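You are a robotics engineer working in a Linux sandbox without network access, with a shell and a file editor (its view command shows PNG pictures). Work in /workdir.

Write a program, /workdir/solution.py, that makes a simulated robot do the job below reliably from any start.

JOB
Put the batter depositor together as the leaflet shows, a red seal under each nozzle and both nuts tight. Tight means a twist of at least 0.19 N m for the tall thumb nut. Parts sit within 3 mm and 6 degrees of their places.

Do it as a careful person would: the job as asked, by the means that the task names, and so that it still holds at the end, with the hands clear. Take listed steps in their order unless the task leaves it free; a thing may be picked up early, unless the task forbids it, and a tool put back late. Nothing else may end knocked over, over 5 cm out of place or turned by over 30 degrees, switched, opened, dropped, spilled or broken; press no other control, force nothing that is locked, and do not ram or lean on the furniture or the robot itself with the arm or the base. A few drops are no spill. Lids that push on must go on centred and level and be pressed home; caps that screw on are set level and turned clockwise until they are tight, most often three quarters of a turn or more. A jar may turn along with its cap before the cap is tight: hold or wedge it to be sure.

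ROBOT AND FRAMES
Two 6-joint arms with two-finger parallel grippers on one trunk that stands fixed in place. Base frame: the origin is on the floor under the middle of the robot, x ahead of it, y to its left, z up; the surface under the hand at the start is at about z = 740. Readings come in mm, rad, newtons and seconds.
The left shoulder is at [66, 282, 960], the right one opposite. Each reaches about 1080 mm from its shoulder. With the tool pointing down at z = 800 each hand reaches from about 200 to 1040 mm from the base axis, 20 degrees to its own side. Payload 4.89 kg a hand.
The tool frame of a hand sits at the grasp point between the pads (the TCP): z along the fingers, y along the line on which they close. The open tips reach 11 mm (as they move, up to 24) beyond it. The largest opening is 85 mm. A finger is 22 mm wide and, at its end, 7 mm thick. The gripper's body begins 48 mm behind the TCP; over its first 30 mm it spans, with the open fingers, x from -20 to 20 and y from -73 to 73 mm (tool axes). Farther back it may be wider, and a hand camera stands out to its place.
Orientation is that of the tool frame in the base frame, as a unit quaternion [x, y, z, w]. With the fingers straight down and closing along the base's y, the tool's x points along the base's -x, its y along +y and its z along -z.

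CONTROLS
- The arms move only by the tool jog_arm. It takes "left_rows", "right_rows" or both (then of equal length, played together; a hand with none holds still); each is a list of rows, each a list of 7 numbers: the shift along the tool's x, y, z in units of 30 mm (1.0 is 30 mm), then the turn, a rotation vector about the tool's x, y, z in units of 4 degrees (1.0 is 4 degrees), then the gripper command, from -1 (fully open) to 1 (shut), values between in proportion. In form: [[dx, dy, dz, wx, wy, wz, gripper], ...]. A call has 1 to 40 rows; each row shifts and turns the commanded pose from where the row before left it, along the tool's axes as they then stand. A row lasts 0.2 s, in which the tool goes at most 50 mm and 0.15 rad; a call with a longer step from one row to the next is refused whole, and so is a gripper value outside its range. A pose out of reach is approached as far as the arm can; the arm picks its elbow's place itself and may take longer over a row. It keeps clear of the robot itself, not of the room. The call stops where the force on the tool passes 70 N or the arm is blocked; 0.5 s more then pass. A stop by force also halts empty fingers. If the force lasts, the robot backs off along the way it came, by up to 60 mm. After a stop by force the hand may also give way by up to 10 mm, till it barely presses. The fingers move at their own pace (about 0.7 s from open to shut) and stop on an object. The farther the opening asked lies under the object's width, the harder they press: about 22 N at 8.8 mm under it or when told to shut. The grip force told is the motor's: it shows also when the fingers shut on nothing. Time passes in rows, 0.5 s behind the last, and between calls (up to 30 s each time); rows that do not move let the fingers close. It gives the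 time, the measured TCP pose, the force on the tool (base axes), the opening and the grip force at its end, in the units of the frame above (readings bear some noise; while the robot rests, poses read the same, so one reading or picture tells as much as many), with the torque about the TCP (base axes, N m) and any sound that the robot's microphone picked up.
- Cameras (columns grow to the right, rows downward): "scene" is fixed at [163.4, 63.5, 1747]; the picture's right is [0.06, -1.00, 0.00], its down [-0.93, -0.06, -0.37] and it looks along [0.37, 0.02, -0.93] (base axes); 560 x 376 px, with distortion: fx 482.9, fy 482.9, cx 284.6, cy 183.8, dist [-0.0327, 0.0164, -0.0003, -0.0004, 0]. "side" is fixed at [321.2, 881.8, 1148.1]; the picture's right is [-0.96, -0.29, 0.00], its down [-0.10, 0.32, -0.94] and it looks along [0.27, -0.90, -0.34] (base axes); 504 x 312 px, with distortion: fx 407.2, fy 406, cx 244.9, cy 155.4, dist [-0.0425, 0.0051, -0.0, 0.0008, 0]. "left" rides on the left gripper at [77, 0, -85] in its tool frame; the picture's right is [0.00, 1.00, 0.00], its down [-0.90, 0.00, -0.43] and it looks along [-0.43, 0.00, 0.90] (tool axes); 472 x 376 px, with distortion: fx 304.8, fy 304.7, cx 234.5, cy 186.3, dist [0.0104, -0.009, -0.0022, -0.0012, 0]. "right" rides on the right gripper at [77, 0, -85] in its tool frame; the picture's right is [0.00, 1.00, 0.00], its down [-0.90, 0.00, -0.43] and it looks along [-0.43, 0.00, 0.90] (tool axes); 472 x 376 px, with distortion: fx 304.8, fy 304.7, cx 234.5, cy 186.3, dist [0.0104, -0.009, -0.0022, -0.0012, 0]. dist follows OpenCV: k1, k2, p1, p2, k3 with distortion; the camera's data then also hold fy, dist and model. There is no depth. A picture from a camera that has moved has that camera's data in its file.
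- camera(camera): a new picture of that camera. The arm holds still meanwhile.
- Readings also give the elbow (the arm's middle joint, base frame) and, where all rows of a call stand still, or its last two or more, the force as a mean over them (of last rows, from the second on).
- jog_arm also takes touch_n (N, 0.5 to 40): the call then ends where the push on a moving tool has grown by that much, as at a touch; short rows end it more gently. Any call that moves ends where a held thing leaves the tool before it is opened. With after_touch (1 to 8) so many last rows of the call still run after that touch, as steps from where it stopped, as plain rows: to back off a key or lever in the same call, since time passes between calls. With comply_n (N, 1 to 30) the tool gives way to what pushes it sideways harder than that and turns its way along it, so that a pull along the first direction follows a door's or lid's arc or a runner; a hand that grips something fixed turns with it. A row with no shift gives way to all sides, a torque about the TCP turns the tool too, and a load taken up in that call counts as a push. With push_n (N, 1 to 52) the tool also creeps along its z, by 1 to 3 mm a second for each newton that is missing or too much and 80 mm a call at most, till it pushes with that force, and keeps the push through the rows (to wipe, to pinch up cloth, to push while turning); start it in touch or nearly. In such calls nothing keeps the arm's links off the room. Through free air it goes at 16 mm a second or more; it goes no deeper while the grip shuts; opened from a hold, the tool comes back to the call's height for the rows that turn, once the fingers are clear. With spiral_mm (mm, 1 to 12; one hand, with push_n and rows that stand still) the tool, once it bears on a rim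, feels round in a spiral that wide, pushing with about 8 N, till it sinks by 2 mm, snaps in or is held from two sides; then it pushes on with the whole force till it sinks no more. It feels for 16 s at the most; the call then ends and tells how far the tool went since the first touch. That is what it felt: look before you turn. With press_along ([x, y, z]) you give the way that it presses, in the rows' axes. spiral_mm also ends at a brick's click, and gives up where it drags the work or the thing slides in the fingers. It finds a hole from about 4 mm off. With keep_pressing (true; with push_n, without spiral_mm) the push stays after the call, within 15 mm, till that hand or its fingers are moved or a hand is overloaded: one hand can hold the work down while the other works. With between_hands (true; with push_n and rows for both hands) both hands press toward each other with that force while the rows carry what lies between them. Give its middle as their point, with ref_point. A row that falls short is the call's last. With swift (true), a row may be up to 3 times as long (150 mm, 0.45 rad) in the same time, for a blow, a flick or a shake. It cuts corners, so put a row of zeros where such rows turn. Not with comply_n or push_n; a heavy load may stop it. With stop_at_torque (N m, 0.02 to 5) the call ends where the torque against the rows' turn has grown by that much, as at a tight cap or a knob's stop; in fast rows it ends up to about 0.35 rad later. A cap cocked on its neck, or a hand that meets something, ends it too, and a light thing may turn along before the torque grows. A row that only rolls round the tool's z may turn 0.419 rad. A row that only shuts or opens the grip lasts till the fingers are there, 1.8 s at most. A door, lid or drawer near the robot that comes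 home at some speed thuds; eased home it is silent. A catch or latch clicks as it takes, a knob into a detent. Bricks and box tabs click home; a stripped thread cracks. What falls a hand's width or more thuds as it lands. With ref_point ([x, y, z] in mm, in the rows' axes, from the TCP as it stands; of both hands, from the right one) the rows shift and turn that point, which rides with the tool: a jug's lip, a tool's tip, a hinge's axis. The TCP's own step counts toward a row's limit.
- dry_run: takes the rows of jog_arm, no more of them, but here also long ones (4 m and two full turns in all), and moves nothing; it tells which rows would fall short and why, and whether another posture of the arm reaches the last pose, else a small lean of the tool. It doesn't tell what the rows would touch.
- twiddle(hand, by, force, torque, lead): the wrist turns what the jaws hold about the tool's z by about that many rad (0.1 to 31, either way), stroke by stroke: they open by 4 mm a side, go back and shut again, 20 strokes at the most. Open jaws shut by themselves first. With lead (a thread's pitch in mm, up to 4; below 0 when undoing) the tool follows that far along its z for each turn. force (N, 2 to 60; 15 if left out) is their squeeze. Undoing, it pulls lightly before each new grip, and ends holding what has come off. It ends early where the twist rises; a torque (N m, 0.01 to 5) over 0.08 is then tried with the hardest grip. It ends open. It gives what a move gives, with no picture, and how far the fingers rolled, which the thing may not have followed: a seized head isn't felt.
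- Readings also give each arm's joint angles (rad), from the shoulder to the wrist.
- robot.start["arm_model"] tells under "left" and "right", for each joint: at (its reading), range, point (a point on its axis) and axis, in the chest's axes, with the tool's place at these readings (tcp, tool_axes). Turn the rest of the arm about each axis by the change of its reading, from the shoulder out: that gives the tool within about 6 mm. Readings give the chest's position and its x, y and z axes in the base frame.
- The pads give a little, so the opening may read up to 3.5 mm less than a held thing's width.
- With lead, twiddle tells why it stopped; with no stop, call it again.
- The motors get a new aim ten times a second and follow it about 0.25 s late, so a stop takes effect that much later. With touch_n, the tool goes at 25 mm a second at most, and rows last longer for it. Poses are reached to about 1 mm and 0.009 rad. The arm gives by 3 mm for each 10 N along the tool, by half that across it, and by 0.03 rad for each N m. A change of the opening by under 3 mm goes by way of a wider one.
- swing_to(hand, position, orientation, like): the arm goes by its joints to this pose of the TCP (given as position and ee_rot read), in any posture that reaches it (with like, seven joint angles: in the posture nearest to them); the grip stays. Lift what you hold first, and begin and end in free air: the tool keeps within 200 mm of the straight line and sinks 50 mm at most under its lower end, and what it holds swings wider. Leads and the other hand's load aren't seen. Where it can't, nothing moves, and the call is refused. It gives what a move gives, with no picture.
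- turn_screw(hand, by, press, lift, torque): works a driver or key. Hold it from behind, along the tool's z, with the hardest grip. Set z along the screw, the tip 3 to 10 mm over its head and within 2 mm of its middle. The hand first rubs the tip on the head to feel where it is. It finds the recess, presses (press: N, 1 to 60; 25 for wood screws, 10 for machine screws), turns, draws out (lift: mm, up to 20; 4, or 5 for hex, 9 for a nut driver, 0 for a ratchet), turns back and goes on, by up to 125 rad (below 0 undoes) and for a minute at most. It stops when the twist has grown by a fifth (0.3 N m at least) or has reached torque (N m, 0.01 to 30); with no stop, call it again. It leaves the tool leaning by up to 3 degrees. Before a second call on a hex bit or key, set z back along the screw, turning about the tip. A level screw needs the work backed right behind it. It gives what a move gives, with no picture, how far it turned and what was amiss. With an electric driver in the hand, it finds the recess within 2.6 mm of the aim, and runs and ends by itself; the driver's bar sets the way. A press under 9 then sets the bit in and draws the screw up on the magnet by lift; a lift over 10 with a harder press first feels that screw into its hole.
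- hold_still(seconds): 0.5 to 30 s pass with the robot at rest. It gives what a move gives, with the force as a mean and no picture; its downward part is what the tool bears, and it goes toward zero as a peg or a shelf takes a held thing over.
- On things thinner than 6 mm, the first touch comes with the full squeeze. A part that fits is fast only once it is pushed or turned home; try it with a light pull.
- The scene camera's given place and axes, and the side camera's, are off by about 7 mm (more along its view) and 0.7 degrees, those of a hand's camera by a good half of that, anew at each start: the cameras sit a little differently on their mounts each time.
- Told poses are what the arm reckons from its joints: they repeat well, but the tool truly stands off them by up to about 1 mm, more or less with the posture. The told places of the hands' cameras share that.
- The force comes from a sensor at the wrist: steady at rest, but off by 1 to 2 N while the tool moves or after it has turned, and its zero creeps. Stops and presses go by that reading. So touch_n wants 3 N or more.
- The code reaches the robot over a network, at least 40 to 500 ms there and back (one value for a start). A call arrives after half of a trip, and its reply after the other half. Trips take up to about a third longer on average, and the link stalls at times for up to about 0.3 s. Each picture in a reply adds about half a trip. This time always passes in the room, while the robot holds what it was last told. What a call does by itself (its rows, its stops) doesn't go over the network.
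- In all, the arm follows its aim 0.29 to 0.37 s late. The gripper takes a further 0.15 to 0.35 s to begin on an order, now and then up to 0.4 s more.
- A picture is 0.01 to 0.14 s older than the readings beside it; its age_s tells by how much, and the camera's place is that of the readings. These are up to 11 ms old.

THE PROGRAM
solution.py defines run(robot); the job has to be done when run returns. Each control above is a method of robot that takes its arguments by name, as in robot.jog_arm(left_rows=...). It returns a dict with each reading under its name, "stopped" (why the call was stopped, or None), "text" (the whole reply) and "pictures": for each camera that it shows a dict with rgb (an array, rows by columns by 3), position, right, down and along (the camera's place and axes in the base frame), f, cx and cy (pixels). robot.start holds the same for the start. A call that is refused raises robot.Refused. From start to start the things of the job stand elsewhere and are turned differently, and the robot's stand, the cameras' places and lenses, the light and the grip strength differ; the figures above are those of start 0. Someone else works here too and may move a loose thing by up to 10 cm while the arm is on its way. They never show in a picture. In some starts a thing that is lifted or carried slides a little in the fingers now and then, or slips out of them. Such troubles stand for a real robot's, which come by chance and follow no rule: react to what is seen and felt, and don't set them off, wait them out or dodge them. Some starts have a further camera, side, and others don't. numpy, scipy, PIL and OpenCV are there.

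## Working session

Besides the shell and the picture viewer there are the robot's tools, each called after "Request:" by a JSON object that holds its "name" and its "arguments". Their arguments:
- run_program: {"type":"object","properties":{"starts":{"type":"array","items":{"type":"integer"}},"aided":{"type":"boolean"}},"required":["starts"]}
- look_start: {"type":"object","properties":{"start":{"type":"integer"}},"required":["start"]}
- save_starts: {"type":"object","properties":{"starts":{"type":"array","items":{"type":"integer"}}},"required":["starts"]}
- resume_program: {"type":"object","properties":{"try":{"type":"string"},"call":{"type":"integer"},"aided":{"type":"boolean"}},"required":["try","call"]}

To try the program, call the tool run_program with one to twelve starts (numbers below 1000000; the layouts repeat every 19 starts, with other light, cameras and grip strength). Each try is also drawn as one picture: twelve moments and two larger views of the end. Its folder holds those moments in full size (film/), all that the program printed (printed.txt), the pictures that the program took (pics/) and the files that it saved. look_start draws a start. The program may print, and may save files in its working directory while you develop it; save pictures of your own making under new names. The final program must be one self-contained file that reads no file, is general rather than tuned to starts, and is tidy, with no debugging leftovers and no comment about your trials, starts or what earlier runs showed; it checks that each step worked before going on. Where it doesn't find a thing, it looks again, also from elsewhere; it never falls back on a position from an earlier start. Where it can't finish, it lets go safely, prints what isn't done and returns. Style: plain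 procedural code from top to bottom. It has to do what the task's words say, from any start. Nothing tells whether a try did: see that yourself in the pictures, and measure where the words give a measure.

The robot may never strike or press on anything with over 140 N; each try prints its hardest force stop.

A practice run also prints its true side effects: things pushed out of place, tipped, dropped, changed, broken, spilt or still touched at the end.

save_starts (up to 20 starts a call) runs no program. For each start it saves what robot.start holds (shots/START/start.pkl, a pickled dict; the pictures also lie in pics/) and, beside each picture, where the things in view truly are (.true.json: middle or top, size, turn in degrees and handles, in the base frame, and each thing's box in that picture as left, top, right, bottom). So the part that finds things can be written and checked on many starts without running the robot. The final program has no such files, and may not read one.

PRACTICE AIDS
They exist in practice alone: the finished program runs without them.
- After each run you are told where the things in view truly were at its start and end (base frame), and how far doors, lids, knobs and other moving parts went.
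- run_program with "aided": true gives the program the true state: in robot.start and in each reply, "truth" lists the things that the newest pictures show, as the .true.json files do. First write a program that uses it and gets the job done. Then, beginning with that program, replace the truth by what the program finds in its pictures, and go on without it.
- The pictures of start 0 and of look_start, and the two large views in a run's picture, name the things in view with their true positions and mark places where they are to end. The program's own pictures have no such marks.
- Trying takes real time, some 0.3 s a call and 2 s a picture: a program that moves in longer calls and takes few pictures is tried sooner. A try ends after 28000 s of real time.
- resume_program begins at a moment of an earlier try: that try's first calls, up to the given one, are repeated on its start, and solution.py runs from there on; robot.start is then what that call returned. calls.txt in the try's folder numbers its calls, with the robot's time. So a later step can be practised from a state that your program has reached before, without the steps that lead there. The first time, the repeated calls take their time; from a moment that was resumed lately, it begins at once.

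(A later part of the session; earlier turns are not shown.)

```bash
cd /workdir && for s in 141 142 145; do echo "== $s"; ls runs/033_start$s/ runs/033_start$s/pics | tr '\n' ' '; echo; cat runs/033_start$s/printed.txt; done; cat dev/mont.py
```

```text
== 141
runs/033_start141/: calls.txt film film.png pics printed.txt solution.py  runs/033_start141/pics: 000_left.json 000_left.png 000_right.json 000_right.png 000_scene.json 000_scene.png 000_side.json 000_side.png 005_left.json 005_left.png 007_left.json 007_left.png 010_left.json 010_left.png 012_left.json 012_left.png 015_left.json 015_left.png 017_left.json 017_left.png 021_right.json 021_right.png 024_right.json 024_right.png 026_right.json 026_right.png 029_right.json 029_right.png 031_right.json 031_right.png 034_right.json 034_right.png 038_left.json 038_left.png 040_left.json 040_left.png 043_left.json 043_left.png 045_left.json 045_left.png 048_left.json 048_left.png 050_left.json 050_left.png 053_left.json 053_left.png 055_left.json 055_left.png 059_right.json 059_right.png 062_right.json 062_right.png 064_right.json 064_right.png 067_right.json 067_right.png 069_right.json 069_right.png 072_right.json 072_right.png 074_right.json 074_right.png 077_right.json 077_right.png 080_right.json 080_right.png 086_right.json 086_right.png 096_right.json 096_right.png 102_right.json 102_right.png 105_right.json 105_right.png 111_right.json 111_right.png 116_right.json 116_right.png 119_right.json 119_right.png 127_left.json 127_left.png 133_left.json 133_left.png 138_left.json 138_left.png 141_left.json 141_left.png 146_left.json 146_left.png 152_left.json 152_left.png 154_left.json 154_left.png 160_left.json 160_left.png 166_left.json 166_left.png 168_left.json 168_left.png 174_left.json 174_left.png 179_left.json 179_left.png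 183_right.json 183_right.png 188_right.json 188_right.png 194_right.json 194_right.png 196_right.json 196_right.png 202_right.json 202_right.png 207_right.json 207_right.png 210_right.json 210_right.png 215_right.json 215_right.png 222_right.json 222_right.png 225_left.json 225_left.png 231_left.json 231_left.png 236_left.json 236_left.png 238_left.json 238_left.png 243_left.json 243_left.png 249_left.json 249_left.png 252_right.json 252_right.png 258_right.json 258_right.png 263_right.json 263_right.png 265_right.json 265_right.png 271_right.json 271_right.png 276_right.json 276_right.png 279_left.json 279_left.png 291_right.json 291_right.png 306_left.json 306_left.png 316_right.json 316_right.png 318_right.json 318_right.png 320_right.json 320_right.png 
The depositor is put together and both nuts are tight.
== 142
runs/033_start142/: calls.txt film film.png pics printed.txt solution.py  runs/033_start142/pics: 000_left.json 000_left.png 000_right.json 000_right.png 000_scene.json 000_scene.png 000_side.json 000_side.png 005_left.json 005_left.png 007_left.json 007_left.png 010_left.json 010_left.png 012_left.json 012_left.png 015_left.json 015_left.png 017_left.json 017_left.png 021_right.json 021_right.png 024_right.json 024_right.png 026_right.json 026_right.png 029_right.json 029_right.png 031_right.json 031_right.png 034_right.json 034_right.png 038_left.json 038_left.png 040_left.json 040_left.png 043_left.json 043_left.png 045_left.json 045_left.png 048_left.json 048_left.png 050_left.json 050_left.png 053_left.json 053_left.png 055_left.json 055_left.png 059_right.json 059_right.png 062_right.json 062_right.png 064_right.json 064_right.png 067_right.json 067_right.png 069_right.json 069_right.png 072_right.json 072_right.png 074_right.json 074_right.png 077_right.json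 077_right.png 080_right.json 080_right.png 086_right.json 086_right.png 096_right.json 096_right.png 102_right.json 102_right.png 106_left.json 106_left.png 112_left.json 112_left.png 118_left.json 118_left.png 122_right.json 122_right.png 130_left.json 130_left.png 140_left.json 140_left.png 142_left.json 142_left.png 144_left.json 144_left.png 147_left.json 147_left.png 149_left.json 149_left.png 151_left.json 151_left.png 155_right.json 155_right.png 158_right.json 158_right.png 160_right.json 160_right.png 162_right.json 162_right.png 164_right.json 164_right.png 166_right.json 166_right.png 169_right.json 169_right.png 171_right.json 171_right.png 173_right.json 173_right.png 177_left.json 177_left.png 182_left.json 182_left.png 189_left.json 189_left.png 192_left.json 192_left.png 197_left.json 197_left.png 203_left.json 203_left.png 206_left.json 206_left.png 211_left.json 211_left.png 216_left.json 216_left.png 219_left.json 219_left.png 225_left.json 225_left.png 232_left.json 232_left.png 235_right.json 235_right.png 241_right.json 241_right.png 246_right.json 246_right.png 249_right.json 249_right.png 254_right.json 254_right.png 259_right.json 259_right.png 263_left.json 263_left.png 268_left.json 268_left.png 276_left.json 276_left.png 279_right.json 279_right.png 285_right.json 285_right.png 290_right.json 290_right.png 293_left.json 293_left.png 299_left.json 299_left.png 308_left.json 308_left.png 312_right.json 312_right.png 317_right.json 317_right.png 322_right.json 322_right.png 324_right.json 324_right.png 330_right.json 330_right.png 335_right.json 335_right.png 338_left.json 338_left.png 350_right.json 350_right.png 363_left.json 363_left.png 373_right.json 373_right.png 375_right.json 375_right.png 377_right.json 377_right.png 
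Trouble: the fingers missed the seal.
The depositor is put together and both nuts are tight.
== 145
runs/033_start145/: calls.txt film film.png pics printed.txt solution.py  runs/033_start145/pics: 000_left.json 000_left.png 000_right.json 000_right.png 000_scene.json 000_scene.png 000_side.json 000_side.png 005_left.json 005_left.png 008_left.json 008_left.png 010_left.json 010_left.png 013_left.json 013_left.png 015_left.json 015_left.png 018_left.json 018_left.png 022_right.json 022_right.png 024_right.json 024_right.png 027_right.json 027_right.png 029_right.json 029_right.png 032_right.json 032_right.png 034_right.json 034_right.png 038_left.json 038_left.png 041_left.json 041_left.png 044_left.json 044_left.png 046_left.json 046_left.png 049_left.json 049_left.png 051_left.json 051_left.png 054_left.json 054_left.png 056_left.json 056_left.png 060_right.json 060_right.png 063_right.json 063_right.png 065_right.json 065_right.png 068_right.json 068_right.png 070_right.json 070_right.png 073_right.json 073_right.png 075_right.json 075_right.png 078_right.json 078_right.png 081_right.json 081_right.png 086_left.json 086_left.png 088_left.json 088_left.png 091_left.json 091_left.png 093_left.json 093_left.png 095_left.json 095_left.png 098_left.json 098_left.png 103_right.json 103_right.png 105_right.json 105_right.png 107_right.json 107_right.png 109_right.json 109_right.png 112_right.json 112_right.png 114_right.json 114_right.png 117_right.json 117_right.png 119_right.json 119_right.png 121_right.json 121_right.png 124_right.json 124_right.png 127_right.json 127_right.png 132_right.json 132_right.png 136_right.json 136_right.png 138_right.json 138_right.png 140_right.json 140_right.png 143_right.json 143_right.png 159_right.json 159_right.png 161_right.json 161_right.png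 163_right.json 163_right.png 173_left.json 173_left.png 175_left.json 175_left.png 177_left.json 177_left.png 179_left.json 179_left.png 181_left.json 181_left.png 183_left.json 183_left.png 188_right.json 188_right.png 190_right.json 190_right.png 192_right.json 192_right.png 194_right.json 194_right.png 196_right.json 196_right.png 198_right.json 198_right.png 201_right.json 201_right.png 203_right.json 203_right.png 205_right.json 205_right.png 207_right.json 207_right.png 210_right.json 210_right.png 215_right.json 215_right.png 224_right.json 224_right.png 229_right.json 229_right.png 233_left.json 233_left.png 238_left.json 238_left.png 244_left.json 244_left.png 247_right.json 247_right.png 254_right.json 254_right.png 259_right.json 259_right.png 264_right.json 264_right.png 268_left.json 268_left.png 273_left.json 273_left.png 280_left.json 280_left.png 282_left.json 282_left.png 287_left.json 287_left.png 292_left.json 292_left.png 295_left.json 295_left.png 300_left.json 300_left.png 305_left.json 305_left.png 309_right.json 309_right.png 314_right.json 314_right.png 319_right.json 319_right.png 322_right.json 322_right.png 327_right.json 327_right.png 332_right.json 332_right.png 334_right.json 334_right.png 340_right.json 340_right.png 345_right.json 345_right.png 347_right.json 347_right.png 352_right.json 352_right.png 357_right.json 357_right.png 361_left.json 361_left.png 366_left.json 366_left.png 372_left.json 372_left.png 376_right.json 376_right.png 381_right.json 381_right.png 386_right.json 386_right.png 388_right.json 388_right.png 394_right.json 394_right.png 399_right.json 399_right.png 402_left.json 402_left.png 414_right.json 414_right.png 427_left.json 427_left.png 437_right.json 437_right.png 439_right.json 439_right.png 441_right.json 441_right.png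 
Trouble: the valve is not where it was.
Trouble: the seat of the valve is not where it was.
Trouble: the valve binds in the bore.
The depositor is put together and both nuts are tight.
import sys
from PIL import Image, ImageDraw
out, cols, *fs = sys.argv[1:]
cols = int(cols)
ims = [Image.open(f).convert('RGB') for f in fs]
w = max(i.width for i in ims); h = max(i.height for i in ims)
M = Image.new('RGB', (w*cols, h*((len(ims)+cols-1)//cols)))
for k,(i,f) in enumerate(zip(ims,fs)):
    ImageDraw.Draw(i).text((4,4), f.replace('runs/',''), fill=(255,255,0))
    M.paste(i, (k%cols*w, k//cols*h))
M.save(out)
```

```bash
cd /workdir && R=runs/033_start; python dev/mont.py dev/m1.png 3 ${R}141/pics/{160_left,166_left,168_left,174_left,179_left,188_right}.png; python dev/mont.py dev/m2.png 3 ${R}142/pics/{211_left,216_left,225_left,232_left,241_right,246_right}.png; python dev/mont.py dev/m3.png 3 ${R}145/pics/{287_left,292_left,300_left,305_left,314_right,319_right}.png
```

```text
(no output)
```

View /workdir/dev/m1.png

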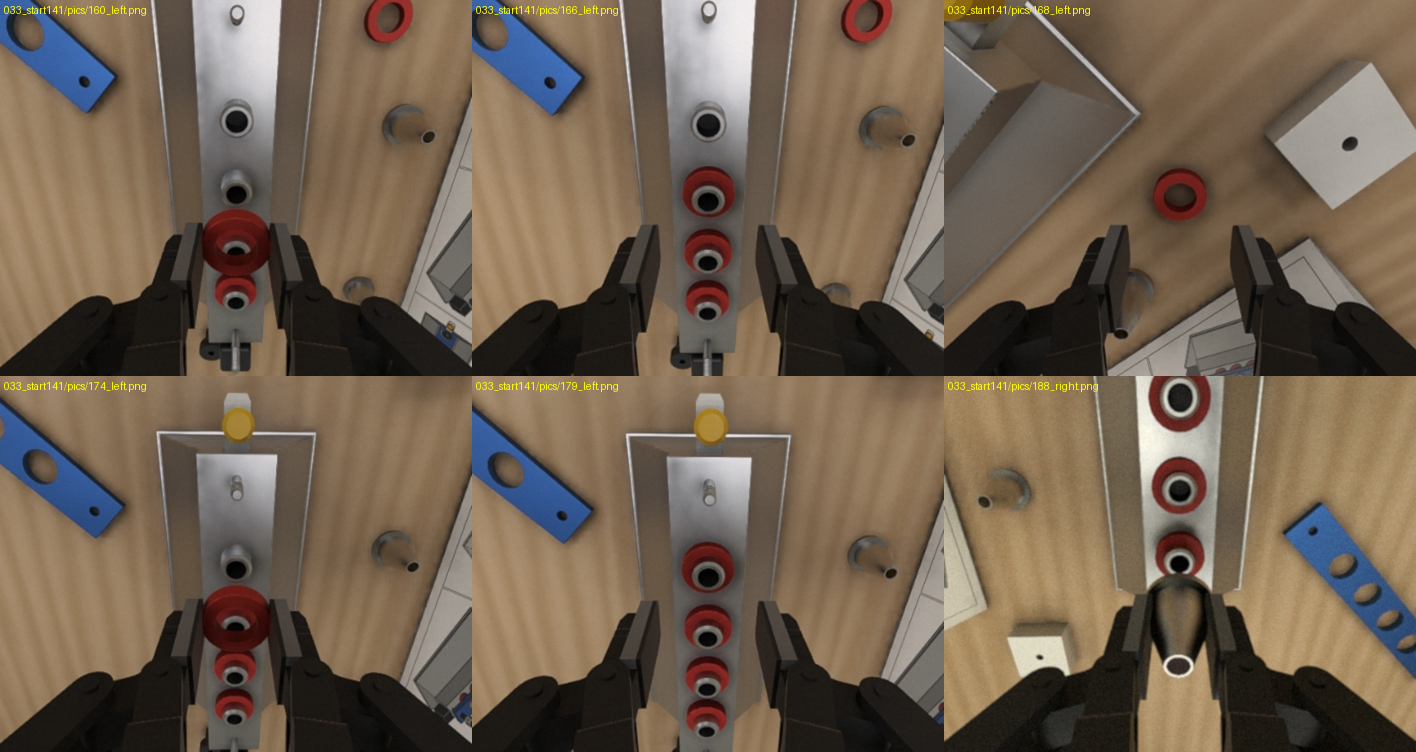

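View /workdir/dev/m2.png

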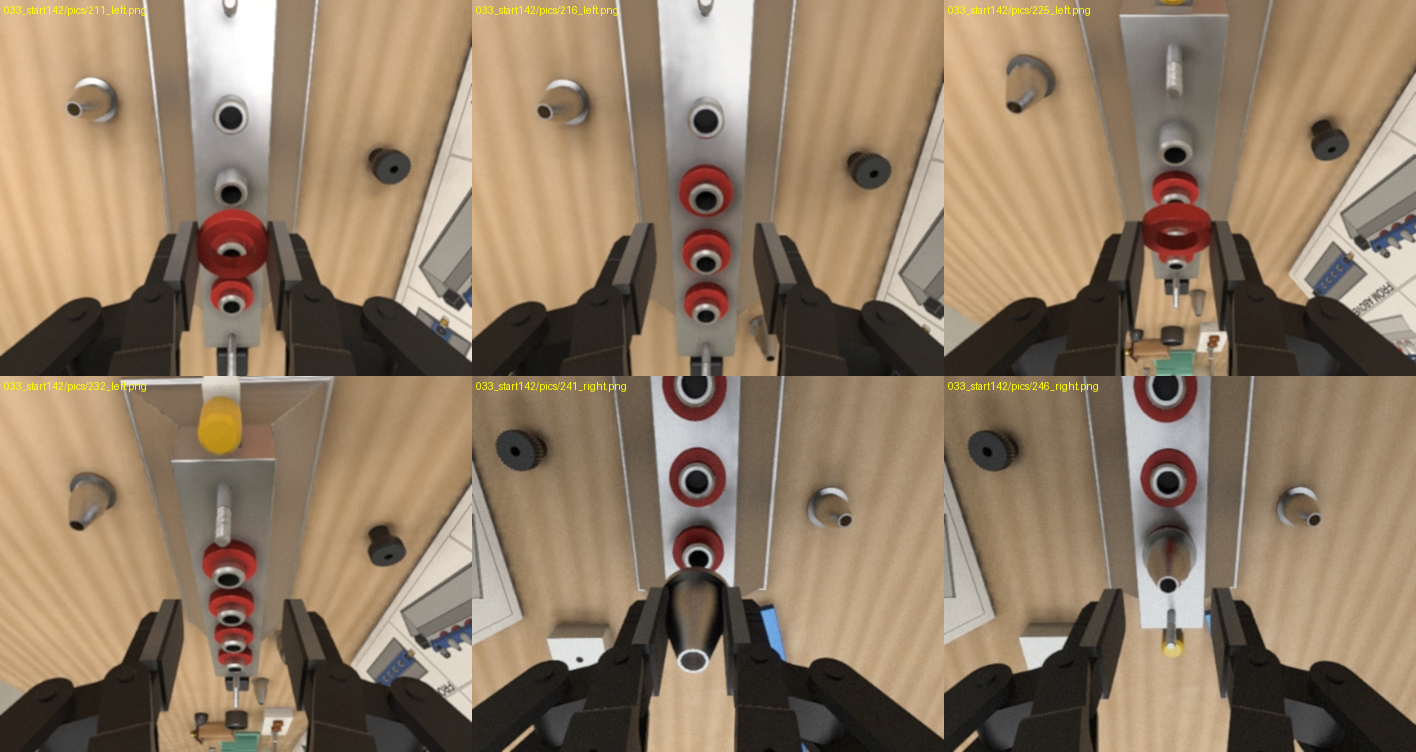

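View /workdir/dev/m3.png

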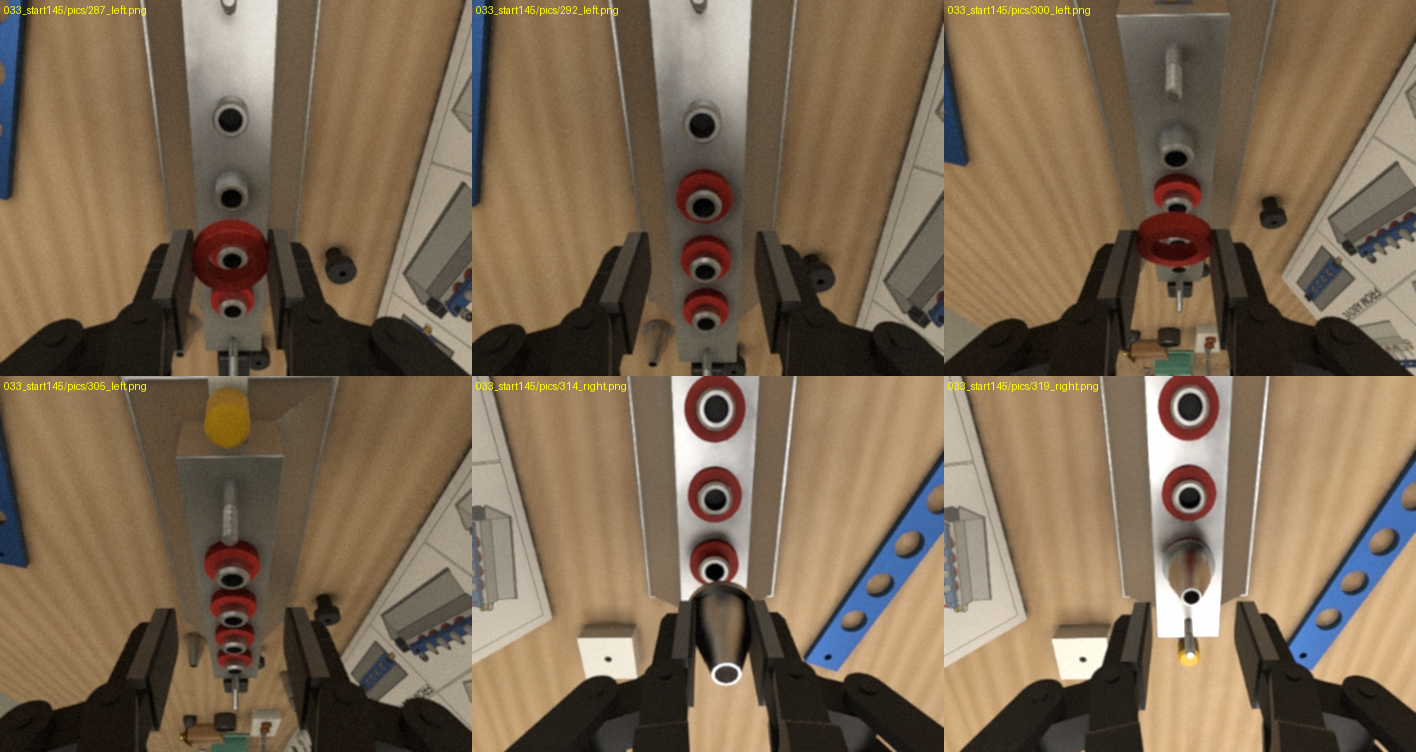

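```bash
cd /workdir && cmp solution.py runs/033_start141/solution.py && echo same && python -m py_compile solution.py && echo compiles; grep -nE "open\(|truth|imwrite|pickle|np\.load|np\.save" solution.py; for d in runs/033_start*; do echo "== $d"; cat $d/printed.txt; done
```

```text
same
compiles
== runs/033_start141
The depositor is put together and both nuts are tight.
== runs/033_start142
Trouble: the fingers missed the seal.
The depositor is put together and both nuts are tight.
== runs/033_start143
Trouble: the valve is not where it was.
The depositor is put together and both nuts are tight.
== runs/033_start144
Trouble: the grip on the valve is lost.
The valve has slipped out of the fingers.
Trouble: the grip on the seal is lost.
The seal has slipped out of the fingers.
Trouble: the nozzle is not where it was.
The depositor is put together and both nuts are tight.
== runs/033_start145
Trouble: the valve is not where it was.
Trouble: the seat of the valve is not where it was.
Trouble: the valve binds in the bore.
The depositor is put together and both nuts are tight.
== runs/033_start146
Trouble: the nozzle is not where it was.
The depositor is put together and both nuts are tight.
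== runs/033_start147
Trouble: the valve binds in the bore.
The depositor is put together and both nuts are tight.
== runs/033_start149
Trouble: the nozzle is not where it was.
Trouble: the grip on the plate is lost.
The plate has slipped out of the fingers.
The depositor is put together and both nuts are tight.
== runs/033_start150
The depositor is put together and both nuts are tight.
== runs/033_start151
Trouble: the seal is not where it was.
The depositor is put together and both nuts are tight.
== runs/033_start152
The depositor is put together and both nuts are tight.
== runs/033_start153
Trouble: the grip on the nozzle is lost.
The nozzle has slipped out of the fingers.
The depositor is put together and both nuts are tight.
```

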